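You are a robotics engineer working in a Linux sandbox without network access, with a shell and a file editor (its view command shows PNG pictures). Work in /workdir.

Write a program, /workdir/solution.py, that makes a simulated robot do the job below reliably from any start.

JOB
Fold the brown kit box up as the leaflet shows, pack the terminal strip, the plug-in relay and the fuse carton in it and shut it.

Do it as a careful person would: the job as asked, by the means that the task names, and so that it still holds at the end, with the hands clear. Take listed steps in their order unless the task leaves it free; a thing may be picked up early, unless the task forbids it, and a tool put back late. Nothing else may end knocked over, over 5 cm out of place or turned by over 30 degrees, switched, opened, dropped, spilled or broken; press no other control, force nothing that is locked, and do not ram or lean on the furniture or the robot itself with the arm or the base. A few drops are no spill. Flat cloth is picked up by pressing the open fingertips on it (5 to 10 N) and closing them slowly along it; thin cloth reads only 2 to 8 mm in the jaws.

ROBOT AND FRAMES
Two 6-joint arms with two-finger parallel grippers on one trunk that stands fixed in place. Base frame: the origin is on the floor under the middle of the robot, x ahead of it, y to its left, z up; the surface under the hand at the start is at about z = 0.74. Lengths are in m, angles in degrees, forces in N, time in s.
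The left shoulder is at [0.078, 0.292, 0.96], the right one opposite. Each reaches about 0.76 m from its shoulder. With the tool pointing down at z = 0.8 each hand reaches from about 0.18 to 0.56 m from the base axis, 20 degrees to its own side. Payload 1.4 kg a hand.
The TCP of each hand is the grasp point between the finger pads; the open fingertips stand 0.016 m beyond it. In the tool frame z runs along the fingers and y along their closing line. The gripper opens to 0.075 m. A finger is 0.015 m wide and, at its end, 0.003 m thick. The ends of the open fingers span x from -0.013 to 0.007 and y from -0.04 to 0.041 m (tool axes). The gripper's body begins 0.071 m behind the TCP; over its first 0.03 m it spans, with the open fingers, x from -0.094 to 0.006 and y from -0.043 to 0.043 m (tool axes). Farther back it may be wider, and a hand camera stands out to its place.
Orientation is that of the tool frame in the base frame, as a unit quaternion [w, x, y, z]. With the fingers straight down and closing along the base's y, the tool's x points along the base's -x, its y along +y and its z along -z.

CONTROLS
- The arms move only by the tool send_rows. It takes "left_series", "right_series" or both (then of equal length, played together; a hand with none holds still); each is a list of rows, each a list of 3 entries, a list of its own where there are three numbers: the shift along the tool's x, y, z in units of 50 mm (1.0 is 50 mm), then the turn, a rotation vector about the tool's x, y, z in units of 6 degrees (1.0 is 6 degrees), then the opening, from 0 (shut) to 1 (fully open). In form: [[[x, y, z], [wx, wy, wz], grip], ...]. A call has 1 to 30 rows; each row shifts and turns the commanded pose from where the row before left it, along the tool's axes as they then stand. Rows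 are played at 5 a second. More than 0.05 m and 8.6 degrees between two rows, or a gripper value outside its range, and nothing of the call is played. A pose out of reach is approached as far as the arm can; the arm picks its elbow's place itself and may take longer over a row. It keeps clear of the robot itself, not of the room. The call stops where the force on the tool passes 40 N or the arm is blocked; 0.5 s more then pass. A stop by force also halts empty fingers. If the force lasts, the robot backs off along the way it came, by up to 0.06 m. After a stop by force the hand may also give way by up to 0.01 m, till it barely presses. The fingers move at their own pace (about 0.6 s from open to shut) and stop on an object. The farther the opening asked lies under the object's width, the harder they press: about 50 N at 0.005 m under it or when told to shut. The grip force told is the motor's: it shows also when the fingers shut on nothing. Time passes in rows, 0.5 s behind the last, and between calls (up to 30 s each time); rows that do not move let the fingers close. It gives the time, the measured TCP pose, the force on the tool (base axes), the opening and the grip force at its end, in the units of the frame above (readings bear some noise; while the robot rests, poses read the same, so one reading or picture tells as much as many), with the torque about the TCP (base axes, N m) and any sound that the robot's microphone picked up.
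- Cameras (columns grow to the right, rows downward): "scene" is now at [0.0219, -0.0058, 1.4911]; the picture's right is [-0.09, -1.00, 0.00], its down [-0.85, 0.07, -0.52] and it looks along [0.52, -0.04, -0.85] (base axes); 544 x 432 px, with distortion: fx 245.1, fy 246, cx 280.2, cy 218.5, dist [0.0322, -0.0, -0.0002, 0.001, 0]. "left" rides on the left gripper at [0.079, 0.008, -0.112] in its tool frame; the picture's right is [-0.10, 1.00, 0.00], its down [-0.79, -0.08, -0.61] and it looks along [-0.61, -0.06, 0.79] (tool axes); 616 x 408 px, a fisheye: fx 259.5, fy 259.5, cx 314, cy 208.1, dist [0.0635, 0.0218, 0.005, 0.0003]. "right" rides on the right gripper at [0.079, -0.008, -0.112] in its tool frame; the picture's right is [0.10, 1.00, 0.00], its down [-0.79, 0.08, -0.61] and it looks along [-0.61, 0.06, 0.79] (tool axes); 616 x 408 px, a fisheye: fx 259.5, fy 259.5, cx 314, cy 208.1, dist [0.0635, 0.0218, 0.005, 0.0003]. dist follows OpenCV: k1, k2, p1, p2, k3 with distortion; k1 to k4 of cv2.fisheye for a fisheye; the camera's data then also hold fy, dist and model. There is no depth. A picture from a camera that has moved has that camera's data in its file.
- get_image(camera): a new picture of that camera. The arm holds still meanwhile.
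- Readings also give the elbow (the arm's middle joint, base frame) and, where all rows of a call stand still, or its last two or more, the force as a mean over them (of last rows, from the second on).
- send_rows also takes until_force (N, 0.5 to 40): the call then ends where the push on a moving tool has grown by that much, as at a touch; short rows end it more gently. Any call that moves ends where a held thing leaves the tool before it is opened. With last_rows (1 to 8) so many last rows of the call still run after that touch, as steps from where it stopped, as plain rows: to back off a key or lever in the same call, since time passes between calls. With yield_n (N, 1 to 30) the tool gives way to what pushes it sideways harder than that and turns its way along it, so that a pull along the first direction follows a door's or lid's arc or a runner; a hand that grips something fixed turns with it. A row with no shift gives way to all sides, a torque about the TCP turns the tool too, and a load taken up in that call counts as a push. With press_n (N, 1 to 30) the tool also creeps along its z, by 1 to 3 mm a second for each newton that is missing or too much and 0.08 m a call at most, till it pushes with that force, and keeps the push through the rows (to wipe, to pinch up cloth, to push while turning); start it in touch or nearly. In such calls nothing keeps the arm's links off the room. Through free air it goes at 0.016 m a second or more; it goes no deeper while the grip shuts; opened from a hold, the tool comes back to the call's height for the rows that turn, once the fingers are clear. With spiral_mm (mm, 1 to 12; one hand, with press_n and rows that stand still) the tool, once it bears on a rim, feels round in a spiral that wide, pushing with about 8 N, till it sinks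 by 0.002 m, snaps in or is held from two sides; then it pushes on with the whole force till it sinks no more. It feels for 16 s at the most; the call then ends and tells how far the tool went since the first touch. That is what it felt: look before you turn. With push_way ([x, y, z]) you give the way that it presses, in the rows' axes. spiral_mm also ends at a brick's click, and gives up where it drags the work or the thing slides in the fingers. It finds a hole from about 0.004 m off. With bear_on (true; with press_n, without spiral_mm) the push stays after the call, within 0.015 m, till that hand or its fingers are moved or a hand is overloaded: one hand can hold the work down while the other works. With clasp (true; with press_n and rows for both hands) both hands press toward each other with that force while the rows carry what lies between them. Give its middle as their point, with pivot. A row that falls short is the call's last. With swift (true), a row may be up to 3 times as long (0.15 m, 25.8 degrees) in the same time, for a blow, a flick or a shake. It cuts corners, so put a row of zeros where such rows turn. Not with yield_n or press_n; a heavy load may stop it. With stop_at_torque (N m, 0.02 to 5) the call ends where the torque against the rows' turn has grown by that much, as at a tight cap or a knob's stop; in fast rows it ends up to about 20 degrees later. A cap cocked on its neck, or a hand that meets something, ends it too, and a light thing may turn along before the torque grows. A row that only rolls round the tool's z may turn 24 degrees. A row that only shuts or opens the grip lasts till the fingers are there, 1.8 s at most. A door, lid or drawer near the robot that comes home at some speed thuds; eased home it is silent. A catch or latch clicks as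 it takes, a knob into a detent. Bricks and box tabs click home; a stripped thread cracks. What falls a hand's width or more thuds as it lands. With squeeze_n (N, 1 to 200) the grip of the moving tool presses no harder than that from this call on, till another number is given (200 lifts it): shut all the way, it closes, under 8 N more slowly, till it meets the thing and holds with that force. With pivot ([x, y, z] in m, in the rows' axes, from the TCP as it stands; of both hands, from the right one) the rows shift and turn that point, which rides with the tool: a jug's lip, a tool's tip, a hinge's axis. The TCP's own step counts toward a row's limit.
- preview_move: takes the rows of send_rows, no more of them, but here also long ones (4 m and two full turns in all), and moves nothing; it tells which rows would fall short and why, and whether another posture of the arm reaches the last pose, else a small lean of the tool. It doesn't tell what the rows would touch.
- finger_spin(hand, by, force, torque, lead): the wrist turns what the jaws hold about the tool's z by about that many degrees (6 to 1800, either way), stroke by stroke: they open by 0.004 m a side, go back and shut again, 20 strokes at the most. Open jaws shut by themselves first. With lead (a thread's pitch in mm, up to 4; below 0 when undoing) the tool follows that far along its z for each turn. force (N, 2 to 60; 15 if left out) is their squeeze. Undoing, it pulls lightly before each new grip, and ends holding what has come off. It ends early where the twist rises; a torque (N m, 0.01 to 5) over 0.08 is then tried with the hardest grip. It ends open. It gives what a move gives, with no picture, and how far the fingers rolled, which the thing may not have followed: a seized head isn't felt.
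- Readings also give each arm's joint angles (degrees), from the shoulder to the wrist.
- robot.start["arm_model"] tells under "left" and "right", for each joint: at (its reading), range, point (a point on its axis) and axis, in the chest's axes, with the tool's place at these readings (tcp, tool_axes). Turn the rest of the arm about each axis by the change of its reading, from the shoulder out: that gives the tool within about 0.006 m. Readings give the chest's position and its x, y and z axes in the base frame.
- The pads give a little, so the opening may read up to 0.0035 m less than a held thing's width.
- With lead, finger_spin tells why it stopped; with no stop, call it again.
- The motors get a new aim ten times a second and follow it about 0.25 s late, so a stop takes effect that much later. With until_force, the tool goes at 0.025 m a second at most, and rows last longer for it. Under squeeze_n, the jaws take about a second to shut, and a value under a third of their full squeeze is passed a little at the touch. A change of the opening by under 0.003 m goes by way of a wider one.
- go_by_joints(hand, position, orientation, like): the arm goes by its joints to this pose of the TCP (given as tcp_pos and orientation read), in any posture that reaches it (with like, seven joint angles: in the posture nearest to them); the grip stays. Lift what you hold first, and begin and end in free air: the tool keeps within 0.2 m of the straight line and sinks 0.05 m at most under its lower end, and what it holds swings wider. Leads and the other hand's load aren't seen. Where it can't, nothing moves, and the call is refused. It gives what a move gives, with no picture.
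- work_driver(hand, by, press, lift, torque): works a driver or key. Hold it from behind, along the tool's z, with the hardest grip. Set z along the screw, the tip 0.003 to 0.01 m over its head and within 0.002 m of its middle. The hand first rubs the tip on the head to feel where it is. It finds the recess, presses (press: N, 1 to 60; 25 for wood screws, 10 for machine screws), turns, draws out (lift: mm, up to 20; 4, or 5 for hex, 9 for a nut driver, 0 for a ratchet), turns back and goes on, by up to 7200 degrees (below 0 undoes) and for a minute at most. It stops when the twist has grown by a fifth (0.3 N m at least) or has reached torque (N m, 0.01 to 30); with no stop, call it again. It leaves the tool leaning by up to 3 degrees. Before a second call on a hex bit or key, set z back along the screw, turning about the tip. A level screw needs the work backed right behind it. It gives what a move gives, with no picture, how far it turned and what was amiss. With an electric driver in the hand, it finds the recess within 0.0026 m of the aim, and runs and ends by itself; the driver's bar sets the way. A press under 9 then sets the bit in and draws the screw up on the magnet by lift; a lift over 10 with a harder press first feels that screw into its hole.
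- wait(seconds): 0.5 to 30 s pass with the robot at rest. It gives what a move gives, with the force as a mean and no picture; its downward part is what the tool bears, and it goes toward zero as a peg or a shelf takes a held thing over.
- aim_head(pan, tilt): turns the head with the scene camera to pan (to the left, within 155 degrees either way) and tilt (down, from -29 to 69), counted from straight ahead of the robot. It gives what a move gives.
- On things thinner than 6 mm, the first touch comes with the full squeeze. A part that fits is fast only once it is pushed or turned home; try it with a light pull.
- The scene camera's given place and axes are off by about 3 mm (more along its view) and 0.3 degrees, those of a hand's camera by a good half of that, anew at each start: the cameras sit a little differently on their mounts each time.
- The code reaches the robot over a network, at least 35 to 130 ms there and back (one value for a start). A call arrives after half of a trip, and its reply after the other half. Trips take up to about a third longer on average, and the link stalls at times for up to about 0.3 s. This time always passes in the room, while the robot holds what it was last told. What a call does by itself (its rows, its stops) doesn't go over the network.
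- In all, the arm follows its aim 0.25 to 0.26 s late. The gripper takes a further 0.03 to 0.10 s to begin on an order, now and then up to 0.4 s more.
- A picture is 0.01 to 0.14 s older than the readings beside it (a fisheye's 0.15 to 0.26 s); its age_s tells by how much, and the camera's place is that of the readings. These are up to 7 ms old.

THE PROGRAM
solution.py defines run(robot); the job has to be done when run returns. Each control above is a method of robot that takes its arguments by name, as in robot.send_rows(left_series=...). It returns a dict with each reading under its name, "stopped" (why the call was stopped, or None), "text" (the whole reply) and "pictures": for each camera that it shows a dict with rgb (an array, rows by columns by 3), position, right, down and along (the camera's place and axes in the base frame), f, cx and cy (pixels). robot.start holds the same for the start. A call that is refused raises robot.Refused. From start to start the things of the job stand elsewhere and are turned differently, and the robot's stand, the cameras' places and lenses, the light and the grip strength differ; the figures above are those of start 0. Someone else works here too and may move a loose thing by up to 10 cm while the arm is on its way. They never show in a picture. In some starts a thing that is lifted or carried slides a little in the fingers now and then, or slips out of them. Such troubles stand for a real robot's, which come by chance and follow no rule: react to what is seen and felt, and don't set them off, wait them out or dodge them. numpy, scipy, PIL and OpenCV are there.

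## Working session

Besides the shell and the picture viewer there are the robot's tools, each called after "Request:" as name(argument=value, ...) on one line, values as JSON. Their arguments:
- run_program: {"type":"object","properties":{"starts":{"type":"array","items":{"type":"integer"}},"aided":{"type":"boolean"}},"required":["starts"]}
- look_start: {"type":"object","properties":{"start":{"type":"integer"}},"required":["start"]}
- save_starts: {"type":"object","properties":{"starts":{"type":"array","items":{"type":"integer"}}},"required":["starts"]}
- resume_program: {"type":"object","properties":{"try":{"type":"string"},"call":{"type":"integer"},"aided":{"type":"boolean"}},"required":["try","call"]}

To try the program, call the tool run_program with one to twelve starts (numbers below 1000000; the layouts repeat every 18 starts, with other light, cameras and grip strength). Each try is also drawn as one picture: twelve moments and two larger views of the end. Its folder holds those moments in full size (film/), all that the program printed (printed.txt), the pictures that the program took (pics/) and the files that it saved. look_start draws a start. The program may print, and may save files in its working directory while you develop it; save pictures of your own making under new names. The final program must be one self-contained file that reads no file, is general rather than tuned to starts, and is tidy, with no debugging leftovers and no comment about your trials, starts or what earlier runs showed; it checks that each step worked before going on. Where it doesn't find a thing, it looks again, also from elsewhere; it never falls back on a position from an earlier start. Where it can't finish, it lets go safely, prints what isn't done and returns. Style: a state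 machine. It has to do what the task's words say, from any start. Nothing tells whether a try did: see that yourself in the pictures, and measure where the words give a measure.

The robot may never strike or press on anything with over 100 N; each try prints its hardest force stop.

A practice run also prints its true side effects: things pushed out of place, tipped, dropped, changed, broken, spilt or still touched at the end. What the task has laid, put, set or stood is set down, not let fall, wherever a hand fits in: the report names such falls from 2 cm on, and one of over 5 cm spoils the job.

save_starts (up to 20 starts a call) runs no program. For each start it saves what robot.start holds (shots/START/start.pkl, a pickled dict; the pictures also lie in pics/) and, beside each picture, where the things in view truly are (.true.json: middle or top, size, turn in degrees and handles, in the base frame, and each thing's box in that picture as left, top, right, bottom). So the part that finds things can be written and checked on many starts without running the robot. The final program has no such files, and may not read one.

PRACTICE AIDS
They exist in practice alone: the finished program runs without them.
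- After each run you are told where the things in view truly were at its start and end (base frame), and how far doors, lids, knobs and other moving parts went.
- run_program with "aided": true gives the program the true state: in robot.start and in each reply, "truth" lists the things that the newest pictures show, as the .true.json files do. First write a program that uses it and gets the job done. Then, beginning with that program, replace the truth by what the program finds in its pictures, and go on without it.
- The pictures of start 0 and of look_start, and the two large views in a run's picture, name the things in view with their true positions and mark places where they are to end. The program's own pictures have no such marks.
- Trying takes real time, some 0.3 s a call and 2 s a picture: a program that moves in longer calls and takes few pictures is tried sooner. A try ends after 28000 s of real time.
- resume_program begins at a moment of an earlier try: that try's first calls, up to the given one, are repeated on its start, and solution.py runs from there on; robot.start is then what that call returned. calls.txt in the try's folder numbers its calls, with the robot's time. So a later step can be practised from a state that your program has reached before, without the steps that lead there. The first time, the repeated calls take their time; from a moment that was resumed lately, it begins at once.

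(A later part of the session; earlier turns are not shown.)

```bash
cd /workdir; cat ex/lib2.py; cat ex/cur.py
```

```text
def standby(b,h,v=0,gap=75,z=110): return b.key((0,v+b.own[h][1]*150,z),15*b.own[h],b.own[h],gap)
def pin(b,h,p,lean,N=15,side=(0,0),camera=None,gap=0):
    K=lambda z,f=(0,0,0): b.key((*p,z),lean,b.own[h] if camera is None else camera,gap,force=f)
    b.go(h,K(90),K(10)); b.go(h,K(2),K(CARD,(*side,-N)),pace=4); where(b,h,'pin')
    return lambda: b.go(h,K(CARD),K(100))
def prise(b,h,H,L,a0,N=23,steps=None,P=2):
    rig=b.rig; d=70-L*cosd(a0); top=L*sind(a0); k=int(top>4); S=(13,11)[k]; steps=steps or ((4,10,16,21),(5,13,20,26,31))[k]
    def K(lean,g,P,sh=0):
        k=H.inner(min(d,g+2-L*cosd(a0)),CARD,lean,g,P,-N); k[2][4]*=1-2*sh; return k
    b.go(h,H.inner(d-2,top+28,-4,75)); rig.settle(h); rig.look(h)
    b.go(h,H.inner(d+1,9,-4,75),pace=8); rig.settle(h)
    b.go(h,H.inner(d,2,-4,75),K(-4,75,0,.2),pace=3)
    rig.arms[h].gap=0
    b.go(h,with_gap(K(-3,68,P,.2),0),rest=3,squeeze_n=S); g=rig.gap(h); out=[g]
    for i,l in enumerate(steps):
        b.go(h,with_gap(K(l,g,P),0),pace=2,squeeze_n=S-.5*(i+1)*(i>0)); out.append(rig.gap(h))
        if rig.gap(h)<out[-2]-10: break
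    print('prise',np.array(out)); rig.arms[h].gap=rig.gap(h)
    b.go(h,H.inner(d,CARD,l*.5,75,0,-N),H.inner(d,CARD,0,75),H.inner(d-3,60,-4,75),pace=12); truth_fix(rig,h)
def bite(H,L,a,lean,e,down=2,push=0,at=(0,0)):
    s=min(a-lean,90)
    x=-L*cosd(a)-1.4*sind(a)-e*sind(lean); z=0.4+L*sind(a)-1.4*cosd(a)-e*cosd(lean)
    g=(e*cosd(s)+CARD)/sind(s); k=H.outer(x+at[0],max(z+at[1],0),lean,min(75,g),push,-down)
    return with_gap(k,float(np.clip(g-6,0,75)))
def grab(b,h,H,L,a0,at=(0,0)):
    rig=b.rig; l0=np.clip(a0-33,-20,-4); ez=at[1]+L*sind(a0); e=min(ez/cosd(l0),0.55*L); x0=at[0]-L*cosd(a0)-1.4*sind(a0)-e*sind(l0); z0=max(ez-e*cosd(l0)-1,0)
    g0=min(75,(e*cosd(a0-l0)+CARD)/sind(a0-l0)+18)
    b.go(h,H.outer(x0-8,ez+24,l0,g0)); rig.settle(h); rig.look(h)
    b.go(h,H.outer(x0-8,z0+4,l0,g0),pace=8); rig.settle(h)
    f=-3*(z0<1)
    b.go(h,H.outer(x0-7,z0,l0,g0,0,f),H.outer(x0,z0,l0,g0-14,0,f),pace=4,squeeze_n=50); where(b,h,f'bite e {e:.1f} lean {l0:.0f}')
    return l0,e
def moved(k,dx): return shifted(k[0],dx*X),k[1],k[2]
def clamp(b,h,H,L,a0,peak,hold,station=None):
    rig=b.rig; l0,e=grab(b,h,H,L,a0); top=peak if e>16.5 else min(peak,110,30+4.5*e)
    d=station-b.world.x[0] if station and top>120 else 0
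    b.go(h,*[moved(bite(H,L,a,max(l0,a-90),e),d*np.clip((a-85)/40,0,1)) for a in list(np.arange(a0+5,top,8))+[top]],pace=6,rest=1); where(b,h,f'top {top:.0f}')
    rig.robot.wait(seconds=hold if top>120 else 3); snap(rig,h)
    back=0.63*top
    b.go(h,*[moved(bite(H,L,a,max(l0,a-90),e,1),d) for a in np.linspace(top,back,7)[1:]],pace=9); where(b,h,'back')
    b.world.x[0]+=d; l1=max(l0,back-90); x1=-(L-e)*cosd(back)-12-e*max(cosd(back),0)
    b.go(h,H.outer(x1,L*sind(back)-e,l1,45),H.outer(x1,L+25,l1,45),pace=12); truth_fix(rig,h)
def fold(b,h,origin,s,L,name,goal,least):
    near=s>0; peak=(goal+5.4)/.63; Hh=lambda t:Hinge(b,origin,-s*A,b.own[h],t)
    for i in range(9):
        a=b.world.angles()[name]
        if a>least: break
        if L*sind(a)<14: prise(b,h,Hh(0),L,a); continue
        if near and a>62: stroke(b,h,Hh(16),L,a,peak+2.5,P=3)
        else: clamp(b,h,Hh(20),L,a,122 if near else peak,15,None if near else 400)
        if b.world.angles()[name]>78: peak+=(goal-b.world.angles()[name])/.63
    b.go(h,standby(b,h,0 if h==b.fore else 120))
def ear(b,h,s,t,top,hold=15):
    rig=b.rig; name=('front ear' if t<0 else 'back ear',s*b.near); side=b.world.angles()['side',s*b.near]; out=38/np.tan(np.radians(side)); r=42 if s<0 else 32; z0=31
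    e0=b.world.angles()[name]; th0=max(25 if s>0 else 0,int(e0))
    way=lambda th: np.array([-s*sind(th),t*cosd(th)])
    def K(th,gap,z=z0,du=0,hand=None,f=0):
        p=np.array([s*(SIDE_U+du),t*EAR_V])+r*way(th)
        return b.key((*p,z),(0,0),-s*way(th if hand is None else hand),gap,force=(*(f*way(th+90)),0))
    b.go(h,K(e0,36,72,out,th0)); rig.settle(h); rig.look(h)
    b.go(h,K(e0,36,z0,out,th0),pace=15); where(b,h,'astride')
    b.go(h,K(th0,0,z0,out/2),rest=2,squeeze_n=50); where(b,h,'shut')
    b.go(h,*[K(th,0,f=th/top*.8) for th in range(th0+15,top-5,15)],K(top,0,f=.8),pace=10); where(b,h,'swept'); snap(rig,h); rig.robot.wait(seconds=hold)
    back=.63*top-3
    b.go(h,*[K(th,0) for th in np.linspace(top,back,4)[1:]],pace=12); b.go(h,K(back,30),rest=1); b.go(h,K(back,30,75)); truth_fix(rig,h)
def ears(b,t):
    h,o=(b.fore,b.aft) if t<0 else (b.aft,b.fore); rig=b.rig
    b.go(h,standby(b,h,t*60,30))
    free=pin(b,o,(0,-t*108),28*b.own[o],18,camera=A)
    for s in (-1,1): ear(b,h,s,t,146 if t<0 else 158)
    free(); b.go_both({b.fore:[standby(b,b.fore)],b.aft:[standby(b,b.aft,120)]})
def chain(a,t): return np.array([54.8-48.1*cosd(a)-6.7*cosd(a+t),48.1*sind(a)+6.7*sind(a+t)])
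def brace(b,o,p,lean,N,camera=A):
    K=lambda z,f=(0,0,0): b.key((*p,z),lean*b.own[o],camera,0,force=f)
    b.go(o,K(90),K(10)); b.go(o,K(2),K(CARD,(0,0,-N)),pace=4); pose=b.rig.arms[o].aim
    def bias(f): b.go(o,(pose,0,K(CARD,(0,f,-N))[2]))
    return bias,lambda: b.go(o,(pose,0,K(0)[2]),(shifted(pose,95*Z),0,K(0)[2]))
def raise_front(b,hold=30):
    h,o=b.fore,b.aft; rig=b.rig; an=b.world.angles(); L=46.2; u=14
    bias,free=brace(b,o,(20,60),38,19)
    at=chain(an['front'],an['top']); p0=an['front']+an['top']+an['inner']; H=Hinge(b,(u,-INNER_V),V,A,0)
    l0,e=grab(b,h,H,L,p0,at)
    keys=[]
    for a,p,f,dn in ((2,p0+8,0,1),(6,p0+18,0,1),(14,45,.5,0),(24,58,1,0),(38,70,1.8,0),(54,82,2.8,0),(68,92,3.6,0),(80,102,4.2,0),(91,113,4.8,1)):
        keys.append(bite(H,L,p,max(l0,p-90),e,dn,f,chain(a,(p-a)*.7)))
    for i,j,f in ((0,4,2),(4,7,3),(7,9,4)): bias(-f); b.go(h,*keys[i:j],pace=7); where(b,h,'front'); snap(rig,h)
    rig.robot.wait(seconds=hold); snap(rig,h); bias(-3)
    back=[bite(H,L,p,max(l0,p-90),e,0,f,chain(a,(p-a)*.7)) for a,p,f in ((80,97,4),(68,85,2),(55,72,0))]
    b.go(h,*back,pace=9); k=back[-1]; b.go(h,with_gap(k,40),rest=1); b.go(h,(shifted(k[0],40*Z),40,NO_LOAD)); free(); truth_fix(rig,h)
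def roll_front(b):
    h,o=b.fore,b.aft; rig=b.rig; an=b.world.angles(); u=12
    bias,free=brace(b,o,(20,60),38,19); H=Hinge(b,(u,-WALL_V),V,A,0)
    def K(a,p,lean,f,dn,off=0,r=33):
        x,z=chain(a,min((p-a)*.65,100))+[-54.8,1.4]+r*np.array([-cosd(p),sind(p)])-(1.4+off)*np.array([sind(p),cosd(p)])
        return H.inner(x,z,lean,50 if p<165 else (x+1.4+35*cosd(a))/cosd(lean),f,-dn)
    a0=an['front']; p0=a0+an['top']+an['inner']
    k=K(a0,p0,-40,0,0,18); b.go(h,(shifted(k[0],40*Z-30*b.world.box()[:3,1]),50,k[2]),k); rig.settle(h); rig.look(h); bias(-2)
    for keys in ([K(a0,p0,-40,0,0,3),K(a0+8,p0+12,-40,.6,0),K(70,100,-40,1.2,0),K(78,120,-40,1.6,1)],
                 [K(81,145,-40,1.6,2.5),K(82,165,-36,1.3,4.5),K(83,180,-26,1,6)],
                 [K(84,195,-14,.5,8),K(85,210,-5,0,8)],[K(87,225,0,0,8),K(89,240,0,0,6)],
                 [K(90,255,0,0,4),with_gap(K(90,270,0,0,2),0)]):
        b.go(h,*keys,pace=6,rest=1); where(b,h,'roll')
    checkpoint(rig,'squeezed'); home(b,free)
def home(b,free):
    h=b.fore; rig=b.rig; H=Hinge(b,(12,-WALL_V),V,A,0)
    for S in (28,20,14,10):
        b.go(h,with_gap(H.inner(8,15,0,9,0,-18),0),rest=4,squeeze_n=S); where(b,h,f'S {S} '+str(rig.reply[h+'_gripper_force'])); snap(rig,h)
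    b.go(h,H.inner(8,15,0,9)); b.go(h,H.inner(20,16,0,36),rest=2); snap(rig,h); b.go(h,H.inner(20,90,0,36)); free(); truth_fix(rig,h)
def stages(rig,items,stop=None):
    names=[n for n,f in items]; at=globals().get('RESUME_AT')
    for n,f in items[names.index(at)+1 if at in names else 0:]:
        f(); checkpoint(rig,n)
        if n==stop: break
def shift(b,x,y,yaw=180,vs=(-105,206),N=6):
    rig=b.rig; w=b.world; goal=frame(turn(Z,yaw),(x,y,740))
    def G(B,z,f=0):
        out={}
        for h,v in zip((b.fore,b.aft),vs):
            k=b.key((0,v,z),10*b.own[h],unit(b.own[h]+.7*A)); way=unit(apply(goal,[0,v,0])-apply(w.box(),[0,v,0]))
            out[h]=[(B@inverse(w.box())@k[0],0,load_at(f*(.5*way-Z)))]
        return out
    B=w.box(); b.go_both(G(B,90)); b.go_both(G(B,10)); b.go_both({h:G(B,2)[h]+G(blend(B,goal,.03),CARD,N)[h] for h in HANDS},pace=4)
    b.go_both(G(goal,CARD,N),pace=8); b.go_both({h:G(goal,CARD)[h]+G(goal,90)[h] for h in HANDS})
    w.reset(BOX,[x,y,yaw],[6,6,3]); b.go_both({b.fore:[standby(b,b.fore)],b.aft:[standby(b,b.aft,120)]}); truth_fix(rig,b.fore)
def span(d,L,a,lean):
    r=np.arange(0,L+.1,.25)[:,None]; p=r*[-cosd(a),sind(a)]+1.4*np.array([-sind(a),1-cosd(a)])-[d,CARD+3*sind(lean)]
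    return (p@[-cosd(lean),sind(lean)])[p@[sind(lean),cosd(lean)]>=0].max()
def stroke(b,h,H,L,a0,peak,top=33,N=21,hold=15,P=0):
    rig=b.rig; d=min(L+7,68-L*cosd(a0))
    b.go(h,H.inner(d,L*sind(a0)+22,-2,75)); rig.settle(h); rig.look(h)
    b.go(h,H.inner(d,9,-2,75),pace=12); rig.settle(h)
    b.go(h,H.inner(d,2,-2,75),H.inner(d,CARD,-2,75,0,-N),pace=3); where(b,h,'pinned')
    keys=[]
    for a in np.linspace(a0,peak,12):
        lean=-2+(top+2)*np.clip((a-a0)/max(85-a0,40),0,1); keys.append(H.inner(d,CARD,lean,min(75,span(d,L,a,lean)-1.5*(a-a0)/(peak-a0)),P*min(1,(a-a0)/40),-N))
    b.go(h,*keys,pace=1,rest=2,squeeze_n=200)
    where(b,h,'bent'); print('asked',peak,keys[-1][1],rig.reply[h+'_gripper_force'],rig.reply[h+'_force']); rig.robot.wait(seconds=hold); snap(rig,h)
    b.go(h,H.inner(d,CARD,top*.6,75,0,-N*.6),H.inner(d,CARD,5,75),H.inner(d,L+25,0,75),pace=8); truth_fix(rig,h)

def press_top(b):
    h=b.fore; K=lambda z,f=0: b.key((0,-77.5,z),(0,0),A,0,force=(0,0,-f))
    b.go(h,K(85)); b.rig.settle(h); b.rig.look(h); b.go(h,K(58),pace=8); b.rig.settle(h); b.go(h,K(52),K(51,20),pace=3,rest=2); where(b,h,'top'); snap(b.rig,h); b.go(h,K(52),K(100)); truth_fix(b.rig,h)
def fold_flap(b):
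    h=b.aft; H=Hinge(b,(10,FLAP_V),-V,A,0); L=39
    for i in range(6):
        a=b.world.angles()['flap']
        if a>44: break
        if L*sind(a)<14: prise(b,h,H,L,a)
        else: clamp(b,h,H,L,a,98,3)
    b.go(h,standby(b,h,120))
def lid_point(back,lid,r,out=0,flap=None,rf=0):
    """(v,z) of a point on the lid's (or flap's) outer face"""
    d=lambda a: np.array([cosd(a),sind(a)]); p=np.array([WALL_V,1.4])+48.2*d(back)+r*d(back+lid); a=back+lid
    if flap is not None: a+=flap; p=p+rf*d(a)
    return p+(1.4+out)*d(a-90)
def hold_side(b,u=20):
    h=b.fore; K=lambda v,z,f=(0,0,0): b.key((u,v,z),(0,-30),V,50,force=f)
    b.go(h,b.key((u,-110,120),(0,-20),unit(V+A),50),K(-76,85)); b.rig.settle(h); b.rig.look(h); b.go(h,K(-72,57),pace=10); b.rig.settle(h); b.go(h,K(-72,50),K(-72,50,(0,0,-12)),pace=3); where(b,h,'held')
    bias=lambda f: b.go(h,K(-72,50,(0,f*.5,-12)))
    return bias,lambda: b.go(h,K(-72,51),K(-80,62),K(-125,75),b.key((u,-160,130),(0,-25),unit(V+2*A),60),pace=15)
def touch(b,u,p,a,lean,force=(0,0)):
    """shut fingertips against a face that runs at angle a through p=(v,z)"""
    n=np.array([sind(a),-cosd(a)]); v,z=p+3*n*abs(n@[-cosd(lean),sind(lean)])
    return b.key((u,v,z-3*sind(lean)),(0,lean),A,0,force=(0,*force))
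def swing_lid(b,bias,u=25,lean=56):
    h=b.aft; rig=b.rig; f0=b.world.angles()['flap']
    def F(p,rf=None,out=0):
        return touch(b,u,lid_point(.57*p,.43*p,153,out,f0,rf or 14+p/30),p+f0,lean-p/10,.7*min(p/40,1)*np.array([-sind(p+15),cosd(p+15)]))
    b.go(h,b.key((u,345,70),(0,30),A,0),b.key((u,316,9),(0,lean),A,0)); rig.settle(h); snap(rig,h)
    b.go(h,F(0,12,2),*[F(p) for p in range(4,53,8)],pace=12); where(b,h,'scoop'); snap(rig,h); bias(1)
    b.go(h,*[F(p) for p in range(60,111,10)],pace=14); where(b,h,'swing'); snap(rig,h); rig.robot.wait(seconds=8)
    b.go(h,*[F(p) for p in range(100,49,-10)],F(44,None,14),pace=25); snap(rig,h); an=true_state(rig)[1]; b0,l0=(min(an.get(k,90),d) for k,d in (('back',32),('lid',23)))
    def K(back,lid,r,N,out=0,fwd=0):
        p=back+lid; return touch(b,u,lid_point(back,lid,r,out),p,min(lean,50+(110-p)/8),(-N*sind(p)-fwd,N*cosd(p)))
    b.go(h,K(b0,l0,150,0,45),K(b0,l0,40,0,34)); rig.settle(h); snap(rig,h)
    b.go(h,K(b0,l0,32,0,2),K(b0+12,l0+1,32,.8),K(62,l0+4,32,1.4),K(78,l0+7,32,2),K(90,l0+12,32,2.6),pace=6); where(b,h,'upright'); snap(rig,h); bias(2)
    b.go(h,K(90,46,32,3.2,0,.5),K(90,56,32,3.8,0,1),pace=3); where(b,h,'wings'); snap(rig,h); rig.robot.wait(seconds=12); snap(rig,'scene')
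def insist(b,h,K,way,f,gain,most,within=1.0,tries=5):
    """raise or lower the force along a way until the fingertips are at their aim"""
    for _ in range(tries):
        short=b.rig.miss(h)@b.world.box()[:3,:3]@(b.mirror*way)
        print('   short %.1f at %.1f N'%(short,f))
        if abs(short)<within or (short>0 and f>=most): break
        f=float(np.clip(f+gain*short,0,most)); b.go(h,K(f),rest=1)
    return f
def tuck(b,u=25,r=62):
    h,o=b.fore,b.aft; rig=b.rig
    def Lid(lid,N,fwd=0,out=0):
        p=90+lid; return touch(b,u,lid_point(90,lid,r,out),p,46,(-N*sind(p)-fwd,N*cosd(p)))
    Top=lambda lid,N=1,out=0,lean=-20: touch(b,10,lid_point(90,lid,128,out),90+lid,lean,(0,-N))
    P=lambda v,f=0,z=62,up=0: b.key((10,v,z),(0,-9),A,0,force=(0,f,up))
    b.go(h,b.key((10,-110,185),(0,-20),A,0),Top(51,0,16)); rig.settle(h)
    b.go(h,*[Top(a) for a in range(51,76,6)],pace=7); where(b,h,'lowered'); snap(rig,h)
    b.go(o,Lid(73,0,0,10),pace=8); rig.settle(o); b.go(o,Lid(72,2.4),pace=3); where(b,o,'lid low')
    b.go(h,Top(72,0,16),P(-115,0,105),P(-112)); rig.settle(h); truth_fix(rig,h); checkpoint(rig,'ready')
    b.go_both({h:[P(-99),P(-72,4.2,up=.5)],o:[Lid(72,2.6),Lid(70,3.4,1)]},pace=2.5,rest=1); where(b,h,'pushed'); where(b,o,'lid'); snap(rig,h)
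    f=insist(b,h,lambda f:P(-72,f,up=.5),Y,4.2,.2,7,1.5); where(b,h,'pushed'); where(b,o,'lid'); snap(rig,h); checkpoint(rig,'pushed')
    b.go_both({h:[P(-72,f,54,1.5)],o:[Lid(81,7,1)]},pace=1,rest=1); where(b,h,'pushed'); where(b,o,'down'); snap(rig,h)
    N=insist(b,o,lambda N:Lid(83,N,1),-Z,7,.8,18); where(b,h,'pushed'); where(b,o,'down'); snap(rig,h)
    b.go_both({h:[P(-80,0,57),P(-125,0,100)],o:[Lid(83,N)]},pace=8); snap(rig,h)
    b.go(o,Lid(89,N),pace=1,rest=1); where(b,o,'home'); snap(rig,h); checkpoint(rig,'in')
    b.go(h,Top(90,0,40),Top(90,0,10)); b.go(h,Top(90,0),Top(90,8),pace=3); where(b,h,'pressed'); snap(rig,h); rig.robot.wait(seconds=15)
    b.go(o,Lid(90,0),b.key((u,120,130),(0,30),A,0)); snap(rig,h); b.go(h,Top(90,0),Top(90,0,60),pace=8); snap(rig,h); rig.robot.wait(seconds=20); snap(rig,h)
def close_lid(b):
    bias,free=hold_side(b); swing_lid(b,bias); free(); snap(b.rig,b.aft)
def more_ears(b):
    h=b.fore; K=lambda z,f=0: b.key((0,-77,z),(0,-42),A,0,force=(0,0,-f))
    b.go(h,K(90)); b.rig.settle(h); b.rig.look(h); b.go(h,K(56),pace=10); b.rig.settle(h); b.go(h,K(50),K(50,13),pace=3); where(b,h,'pin')
    for s in (-1,1): ear(b,b.aft,s,1,158)
    b.go(b.aft,standby(b,b.aft,120)); b.go(h,K(51),K(100))
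def standby(b,h,v=0,gap=75,z=110): return b.key((0,v+b.own[h][1]*150,z),15*b.own[h],b.own[h],gap)
def pin(b,h,p,lean,N=15,side=(0,0),camera=None,gap=0):
    K=lambda z,f=(0,0,0): b.key((*p,z),lean,b.own[h] if camera is None else camera,gap,force=f)
    b.go(h,K(90),K(10)); b.go(h,K(2),K(CARD,(*side,-N)),pace=4); where(b,h,'pin')
    return lambda: b.go(h,K(CARD),K(100))
def prise(b,h,H,L,a0,N=23,steps=None,P=2):
    rig=b.rig; d=70-L*cosd(a0); top=L*sind(a0); k=int(top>4); S=(13,11)[k]; steps=steps or ((4,10,16,21),(5,13,20,26,31))[k]
    def K(lean,g,P,sh=0):
        k=H.inner(min(d,g+2-L*cosd(a0)),CARD,lean,g,P,-N); k[2][4]*=1-2*sh; return k
    b.go(h,H.inner(d-2,top+28,-4,75)); rig.settle(h); rig.look(h)
    b.go(h,H.inner(d+1,9,-4,75),pace=8); rig.settle(h)
    b.go(h,H.inner(d,2,-4,75),K(-4,75,0,.2),pace=3)
    rig.arms[h].gap=0
    b.go(h,with_gap(K(-3,68,P,.2),0),rest=3,squeeze_n=S); g=rig.gap(h); out=[g]
    for i,l in enumerate(steps):
        b.go(h,with_gap(K(l,g,P),0),pace=2,squeeze_n=S-.5*(i+1)*(i>0)); out.append(rig.gap(h))
        if rig.gap(h)<out[-2]-10: break
    print('prise',np.array(out)); rig.arms[h].gap=rig.gap(h)
    b.go(h,H.inner(d,CARD,l*.5,75,0,-N),H.inner(d,CARD,0,75),H.inner(d-3,60,-4,75),pace=12); truth_fix(rig,h)
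def bite(H,L,a,lean,e,down=2,push=0,at=(0,0)):
    s=min(a-lean,90)
    x=-L*cosd(a)-1.4*sind(a)-e*sind(lean); z=0.4+L*sind(a)-1.4*cosd(a)-e*cosd(lean)
    g=(e*cosd(s)+CARD)/sind(s); k=H.outer(x+at[0],max(z+at[1],0),lean,min(75,g),push,-down)
    return with_gap(k,float(np.clip(g-6,0,75)))
def grab(b,h,H,L,a0,at=(0,0)):
    rig=b.rig; l0=np.clip(a0-33,-20,-4); ez=at[1]+L*sind(a0); e=min(ez/cosd(l0),0.55*L); x0=at[0]-L*cosd(a0)-1.4*sind(a0)-e*sind(l0); z0=max(ez-e*cosd(l0)-1,0)
    g0=min(75,(e*cosd(a0-l0)+CARD)/sind(a0-l0)+18)
    b.go(h,H.outer(x0-8,ez+24,l0,g0)); rig.settle(h); rig.look(h)
    b.go(h,H.outer(x0-8,z0+4,l0,g0),pace=8); rig.settle(h)
    f=-3*(z0<1)
    b.go(h,H.outer(x0-7,z0,l0,g0,0,f),H.outer(x0,z0,l0,g0-14,0,f),pace=4,squeeze_n=50); where(b,h,f'bite e {e:.1f} lean {l0:.0f}')
    return l0,e
def moved(k,dx): return shifted(k[0],dx*X),k[1],k[2]
def clamp(b,h,H,L,a0,peak,hold,station=None):
    rig=b.rig; l0,e=grab(b,h,H,L,a0); top=peak if e>16.5 else min(peak,110,30+4.5*e)
    d=station-b.world.x[0] if station and top>120 else 0
    b.go(h,*[moved(bite(H,L,a,max(l0,a-90),e),d*np.clip((a-85)/40,0,1)) for a in list(np.arange(a0+5,top,8))+[top]],pace=6,rest=1); where(b,h,f'top {top:.0f}')
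    rig.robot.wait(seconds=hold if top>120 else 3); snap(rig,h)
    back=0.63*top
    b.go(h,*[moved(bite(H,L,a,max(l0,a-90),e,1),d) for a in np.linspace(top,back,7)[1:]],pace=9); where(b,h,'back')
    b.world.x[0]+=d; l1=max(l0,back-90); x1=-(L-e)*cosd(back)-12-e*max(cosd(back),0)
    b.go(h,H.outer(x1,L*sind(back)-e,l1,45),H.outer(x1,L+25,l1,45),pace=12); truth_fix(rig,h)
def fold(b,h,origin,s,L,name,goal,least):
    near=s>0; peak=(goal+5.4)/.63; Hh=lambda t:Hinge(b,origin,-s*A,b.own[h],t)
    for i in range(9):
        a=b.world.angles()[name]
        if a>least: break
        if L*sind(a)<14: prise(b,h,Hh(0),L,a); continue
        if near and a>62: stroke(b,h,Hh(16),L,a,peak+2.5,P=3)
        else: clamp(b,h,Hh(20),L,a,122 if near else peak,15,None if near else 400)
        if b.world.angles()[name]>78: peak+=(goal-b.world.angles()[name])/.63
    b.go(h,standby(b,h,0 if h==b.fore else 120))
def ear(b,h,s,t,top,hold=15):
    rig=b.rig; name=('front ear' if t<0 else 'back ear',s*b.near); side=b.world.angles()['side',s*b.near]; out=38/np.tan(np.radians(side)); r=42 if s<0 else 32; z0=31
    e0=b.world.angles()[name]; th0=max(25 if s>0 else 0,int(e0))
    way=lambda th: np.array([-s*sind(th),t*cosd(th)])
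    def K(th,gap,z=z0,du=0,hand=None,f=0):
        p=np.array([s*(SIDE_U+du),t*EAR_V])+r*way(th)
        return b.key((*p,z),(0,0),-s*way(th if hand is None else hand),gap,force=(*(f*way(th+90)),0))
    b.go(h,K(e0,36,72,out,th0)); rig.settle(h); rig.look(h)
    b.go(h,K(e0,36,z0,out,th0),pace=15); where(b,h,'astride')
    b.go(h,K(th0,0,z0,out/2),rest=2,squeeze_n=50); where(b,h,'shut')
    b.go(h,*[K(th,0,f=th/top*.8) for th in range(th0+15,top-5,15)],K(top,0,f=.8),pace=10); where(b,h,'swept'); snap(rig,h); rig.robot.wait(seconds=hold)
    back=.63*top-3
    b.go(h,*[K(th,0) for th in np.linspace(top,back,4)[1:]],pace=12); b.go(h,K(back,30),rest=1); b.go(h,K(back,30,75)); truth_fix(rig,h)
def ears(b,t):
    h,o=(b.fore,b.aft) if t<0 else (b.aft,b.fore); rig=b.rig
    b.go(h,standby(b,h,t*60,30))
    free=pin(b,o,(0,-t*108),28*b.own[o],18,camera=A)
    for s in (-1,1): ear(b,h,s,t,146 if t<0 else 158)
    free(); b.go_both({b.fore:[standby(b,b.fore)],b.aft:[standby(b,b.aft,120)]})
def chain(a,t): return np.array([54.8-48.1*cosd(a)-6.7*cosd(a+t),48.1*sind(a)+6.7*sind(a+t)])
def brace(b,o,p,lean,N,camera=A):
    K=lambda z,f=(0,0,0): b.key((*p,z),lean*b.own[o],camera,0,force=f)
    b.go(o,K(90),K(10)); b.go(o,K(2),K(CARD,(0,0,-N)),pace=4); pose=b.rig.arms[o].aim
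    def bias(f): b.go(o,(pose,0,K(CARD,(0,f,-N))[2]))
    return bias,lambda: b.go(o,(pose,0,K(0)[2]),(shifted(pose,95*Z),0,K(0)[2]))
def raise_front(b,hold=30):
    h,o=b.fore,b.aft; rig=b.rig; an=b.world.angles(); L=46.2; u=14
    bias,free=brace(b,o,(20,60),38,19)
    at=chain(an['front'],an['top']); p0=an['front']+an['top']+an['inner']; H=Hinge(b,(u,-INNER_V),V,A,0)
    l0,e=grab(b,h,H,L,p0,at)
    keys=[]
    for a,p,f,dn in ((2,p0+8,0,1),(6,p0+18,0,1),(14,45,.5,0),(24,58,1,0),(38,70,1.8,0),(54,82,2.8,0),(68,92,3.6,0),(80,102,4.2,0),(91,113,4.8,1)):
        keys.append(bite(H,L,p,max(l0,p-90),e,dn,f,chain(a,(p-a)*.7)))
    for i,j,f in ((0,4,2),(4,7,3),(7,9,4)): bias(-f); b.go(h,*keys[i:j],pace=7); where(b,h,'front'); snap(rig,h)
    rig.robot.wait(seconds=hold); snap(rig,h); bias(-3)
    back=[bite(H,L,p,max(l0,p-90),e,0,f,chain(a,(p-a)*.7)) for a,p,f in ((80,97,4),(68,85,2),(55,72,0))]
    b.go(h,*back,pace=9); k=back[-1]; b.go(h,with_gap(k,40),rest=1); b.go(h,(shifted(k[0],40*Z),40,NO_LOAD)); free(); truth_fix(rig,h)
def roll_front(b):
    h,o=b.fore,b.aft; rig=b.rig; an=b.world.angles(); u=12
    bias,free=brace(b,o,(20,60),38,19); H=Hinge(b,(u,-WALL_V),V,A,0)
    def K(a,p,lean,f,dn,off=0,r=33):
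        x,z=chain(a,min((p-a)*.65,100))+[-54.8,1.4]+r*np.array([-cosd(p),sind(p)])-(1.4+off)*np.array([sind(p),cosd(p)])
        return H.inner(x,z,lean,50 if p<165 else (x+1.4+35*cosd(a))/cosd(lean),f,-dn)
    a0=an['front']; p0=a0+an['top']+an['inner']
    k=K(a0,p0,-40,0,0,18); b.go(h,(shifted(k[0],40*Z-30*b.world.box()[:3,1]),50,k[2]),k); rig.settle(h); rig.look(h); bias(-2)
    for keys in ([K(a0,p0,-40,0,0,3),K(a0+8,p0+12,-40,.6,0),K(70,100,-40,1.2,0),K(78,120,-40,1.6,1)],
                 [K(81,145,-40,1.6,2.5),K(82,165,-36,1.3,4.5),K(83,180,-26,1,6)],
                 [K(84,195,-14,.5,8),K(85,210,-5,0,8)],[K(87,225,0,0,8),K(89,240,0,0,6)],
                 [K(90,255,0,0,4),with_gap(K(90,270,0,0,2),0)]):
        b.go(h,*keys,pace=6,rest=1); where(b,h,'roll')
    checkpoint(rig,'squeezed'); home(b,free)
def home(b,free):
    h=b.fore; rig=b.rig; H=Hinge(b,(12,-WALL_V),V,A,0)
    for S in (28,20,14,10):
        b.go(h,with_gap(H.inner(8,15,0,9,0,-18),0),rest=4,squeeze_n=S); where(b,h,f'S {S} '+str(rig.reply[h+'_gripper_force'])); snap(rig,h)
    b.go(h,H.inner(8,15,0,9)); b.go(h,H.inner(20,16,0,36),rest=2); snap(rig,h); b.go(h,H.inner(20,90,0,36)); free(); truth_fix(rig,h)
def stages(rig,items,stop=None):
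    names=[n for n,f in items]; at=globals().get('RESUME_AT')
    for n,f in items[names.index(at)+1 if at in names else 0:]:
        f(); checkpoint(rig,n)
        if n==stop: break
def shift(b,x,y,yaw=180,vs=(-105,206),N=6):
    rig=b.rig; w=b.world; goal=frame(turn(Z,yaw),(x,y,740))
    def G(B,z,f=0):
        out={}
        for h,v in zip((b.fore,b.aft),vs):
            k=b.key((0,v,z),10*b.own[h],unit(b.own[h]+.7*A)); way=unit(apply(goal,[0,v,0])-apply(w.box(),[0,v,0]))
            out[h]=[(B@inverse(w.box())@k[0],0,load_at(f*(.5*way-Z)))]
        return out
    B=w.box(); b.go_both(G(B,90)); b.go_both(G(B,10)); b.go_both({h:G(B,2)[h]+G(blend(B,goal,.03),CARD,N)[h] for h in HANDS},pace=4)
    b.go_both(G(goal,CARD,N),pace=8); b.go_both({h:G(goal,CARD)[h]+G(goal,90)[h] for h in HANDS})
    w.reset(BOX,[x,y,yaw],[6,6,3]); b.go_both({b.fore:[standby(b,b.fore)],b.aft:[standby(b,b.aft,120)]}); truth_fix(rig,b.fore)
def span(d,L,a,lean):
    r=np.arange(0,L+.1,.25)[:,None]; p=r*[-cosd(a),sind(a)]+1.4*np.array([-sind(a),1-cosd(a)])-[d,CARD+3*sind(lean)]
    return (p@[-cosd(lean),sind(lean)])[p@[sind(lean),cosd(lean)]>=0].max()
def stroke(b,h,H,L,a0,peak,top=33,N=21,hold=15,P=0):
    rig=b.rig; d=min(L+7,68-L*cosd(a0))
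    b.go(h,H.inner(d,L*sind(a0)+22,-2,75)); rig.settle(h); rig.look(h)
    b.go(h,H.inner(d,9,-2,75),pace=12); rig.settle(h)
    b.go(h,H.inner(d,2,-2,75),H.inner(d,CARD,-2,75,0,-N),pace=3); where(b,h,'pinned')
    keys=[]
    for a in np.linspace(a0,peak,12):
        lean=-2+(top+2)*np.clip((a-a0)/max(85-a0,40),0,1); keys.append(H.inner(d,CARD,lean,min(75,span(d,L,a,lean)-1.5*(a-a0)/(peak-a0)),P*min(1,(a-a0)/40),-N))
    b.go(h,*keys,pace=1,rest=2,squeeze_n=200)
    where(b,h,'bent'); print('asked',peak,keys[-1][1],rig.reply[h+'_gripper_force'],rig.reply[h+'_force']); rig.robot.wait(seconds=hold); snap(rig,h)
    b.go(h,H.inner(d,CARD,top*.6,75,0,-N*.6),H.inner(d,CARD,5,75),H.inner(d,L+25,0,75),pace=8); truth_fix(rig,h)

def press_top(b):
    h=b.fore; K=lambda z,f=0: b.key((0,-77.5,z),(0,0),A,0,force=(0,0,-f))
    b.go(h,K(85)); b.rig.settle(h); b.rig.look(h); b.go(h,K(58),pace=8); b.rig.settle(h); b.go(h,K(52),K(51,20),pace=3,rest=2); where(b,h,'top'); snap(b.rig,h); b.go(h,K(52),K(100)); truth_fix(b.rig,h)
def fold_flap(b):
    h=b.aft; H=Hinge(b,(10,FLAP_V),-V,A,0); L=39
    for i in range(6):
        a=b.world.angles()['flap']
        if a>44: break
        if L*sind(a)<14: prise(b,h,H,L,a)
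        else: clamp(b,h,H,L,a,98,3)
    b.go(h,standby(b,h,120))
def lid_point(back,lid,r,out=0,flap=None,rf=0):
    """(v,z) of a point on the lid's (or flap's) outer face"""
    d=lambda a: np.array([cosd(a),sind(a)]); p=np.array([WALL_V,1.4])+48.2*d(back)+r*d(back+lid); a=back+lid
    if flap is not None: a+=flap; p=p+rf*d(a)
    return p+(1.4+out)*d(a-90)
def hold_side(b,u=20):
    h=b.fore; K=lambda v,z,f=(0,0,0): b.key((u,v,z),(0,-30),V,50,force=f)
    b.go(h,b.key((u,-110,120),(0,-20),unit(V+A),50),K(-76,85)); b.rig.settle(h); b.rig.look(h); b.go(h,K(-72,57),pace=10); b.rig.settle(h); b.go(h,K(-72,50),K(-72,50,(0,0,-12)),pace=3); where(b,h,'held')
    bias=lambda f: b.go(h,K(-72,50,(0,f*.5,-12)))
    return bias,lambda: b.go(h,K(-72,51),K(-80,62),K(-125,75),b.key((u,-160,130),(0,-25),unit(V+2*A),60),pace=15)
def touch(b,u,p,a,lean,force=(0,0)):
    """shut fingertips against a face that runs at angle a through p=(v,z)"""
    n=np.array([sind(a),-cosd(a)]); v,z=p+3*n*abs(n@[-cosd(lean),sind(lean)])
    return b.key((u,v,z-3*sind(lean)),(0,lean),A,0,force=(0,*force))
def swing_lid(b,bias,u=25,lean=56):
    h=b.aft; rig=b.rig; f0=b.world.angles()['flap']
    def F(p,rf=None,out=0):
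        return touch(b,u,lid_point(.57*p,.43*p,153,out,f0,rf or 14+p/30),p+f0,lean-p/10,.7*min(p/40,1)*np.array([-sind(p+15),cosd(p+15)]))
    b.go(h,b.key((u,345,70),(0,30),A,0),b.key((u,316,9),(0,lean),A,0)); rig.settle(h); snap(rig,h)
    b.go(h,F(0,12,2),*[F(p) for p in range(4,53,8)],pace=12); where(b,h,'scoop'); snap(rig,h); bias(1)
    b.go(h,*[F(p) for p in range(60,111,10)],pace=14); where(b,h,'swing'); snap(rig,h); rig.robot.wait(seconds=8)
    b.go(h,*[F(p) for p in range(100,49,-10)],F(44,None,14),pace=25); snap(rig,h); an=true_state(rig)[1]; b0,l0=(min(an.get(k,90),d) for k,d in (('back',32),('lid',23)))
    def K(back,lid,r,N,out=0,fwd=0):
        p=back+lid; return touch(b,u,lid_point(back,lid,r,out),p,min(lean,50+(110-p)/8),(-N*sind(p)-fwd,N*cosd(p)))
    b.go(h,K(b0,l0,150,0,45),K(b0,l0,40,0,34)); rig.settle(h); snap(rig,h)
    b.go(h,K(b0,l0,32,0,2),K(b0+12,l0+1,32,.8),K(62,l0+4,32,1.4),K(78,l0+7,32,2),K(90,l0+12,32,2.6),pace=6); where(b,h,'upright'); snap(rig,h); bias(2)
    b.go(h,K(90,46,32,3.2,0,.5),K(90,56,32,3.8,0,1),pace=3); where(b,h,'wings'); snap(rig,h); rig.robot.wait(seconds=12); snap(rig,'scene')
def insist(b,h,K,way,f,gain,most,within=1.0,tries=5):
    """raise or lower the force along a way until the fingertips are at their aim"""
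    for _ in range(tries):
        short=b.rig.miss(h)@b.world.box()[:3,:3]@(b.mirror*way)
        print('   short %.1f at %.1f N'%(short,f))
        if abs(short)<within or (short>0 and f>=most): break
        f=float(np.clip(f+gain*short,0,most)); b.go(h,K(f),rest=1)
    return f
def tuck(b,u=25,r=62):
    h,o=b.fore,b.aft; rig=b.rig
    def Lid(lid,N,fwd=0,out=0):
        p=90+lid; return touch(b,u,lid_point(90,lid,r,out),p,46,(-N*sind(p)-fwd,N*cosd(p)))
    Top=lambda lid,N=1,out=0,lean=-20: touch(b,10,lid_point(90,lid,128,out),90+lid,lean,(0,-N))
    P=lambda v,f=0,z=62,up=0: b.key((10,v,z),(0,-9),A,0,force=(0,f,up))
    b.go(h,b.key((10,-110,185),(0,-20),A,0),Top(51,0,16)); rig.settle(h)
    b.go(h,*[Top(a) for a in range(51,76,6)],pace=7); where(b,h,'lowered'); snap(rig,h)
    b.go(o,Lid(73,0,0,10),pace=8); rig.settle(o); b.go(o,Lid(72,2.4),pace=3); where(b,o,'lid low')
    b.go(h,Top(72,0,16),P(-115,0,105),P(-112)); rig.settle(h); truth_fix(rig,h); checkpoint(rig,'ready')
    b.go_both({h:[P(-99),P(-72,4.2,up=.5)],o:[Lid(72,2.6),Lid(70,3.4,1)]},pace=2.5,rest=1); where(b,h,'pushed'); where(b,o,'lid'); snap(rig,h)
    f=insist(b,h,lambda f:P(-72,f,up=.5),Y,4.2,.2,7,1.5); where(b,h,'pushed'); where(b,o,'lid'); snap(rig,h); checkpoint(rig,'pushed')
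    b.go_both({h:[P(-72,f,54,1.5)],o:[Lid(81,7,1)]},pace=1,rest=1); where(b,h,'pushed'); where(b,o,'down'); snap(rig,h)
    N=insist(b,o,lambda N:Lid(83,N,1),-Z,7,.8,18); where(b,h,'pushed'); where(b,o,'down'); snap(rig,h)
    b.go_both({h:[P(-80,0,57),P(-125,0,100)],o:[Lid(83,N)]},pace=8); snap(rig,h)
    b.go(o,Lid(89,N),pace=1,rest=1); where(b,o,'home'); snap(rig,h); checkpoint(rig,'in')
    b.go(h,Top(90,0,40),Top(90,0,10)); b.go(h,Top(90,0),Top(90,8),pace=3); where(b,h,'pressed'); snap(rig,h); rig.robot.wait(seconds=15)
    b.go(o,Lid(90,0),b.key((u,120,130),(0,30),A,0)); snap(rig,h); b.go(h,Top(90,0),Top(90,0,60),pace=8); snap(rig,h); rig.robot.wait(seconds=20); snap(rig,h)
def close_lid(b):
    bias,free=hold_side(b); swing_lid(b,bias); free(); snap(b.rig,b.aft)
def more_ears(b):
    h=b.fore; K=lambda z,f=0: b.key((0,-77,z),(0,-42),A,0,force=(0,0,-f))
    b.go(h,K(90)); b.rig.settle(h); b.rig.look(h); b.go(h,K(56),pace=10); b.rig.settle(h); b.go(h,K(50),K(50,13),pace=3); where(b,h,'pin')
    for s in (-1,1): ear(b,b.aft,s,1,158)
    b.go(b.aft,standby(b,b.aft,120)); b.go(h,K(51),K(100))
@guarded
def run(rig,w):
    b=Bench(rig); h,o=b.fore,b.aft
    wing=lambda s: fold(b,o,(s*WING_U,220),s,40,('wing',s*b.near),91,87.5)
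    stages(rig,[('froll',None),('top',lambda:press_top(b)),('atw',lambda:shift(b,358,50,vs=(-20,206))),('w-1',lambda:wing(-1)),('w1',lambda:wing(1)),('flap',lambda:fold_flap(b)),('ears2',lambda:more_ears(b)),('over',lambda:close_lid(b)),('tuck',lambda:tuck(b))])
```

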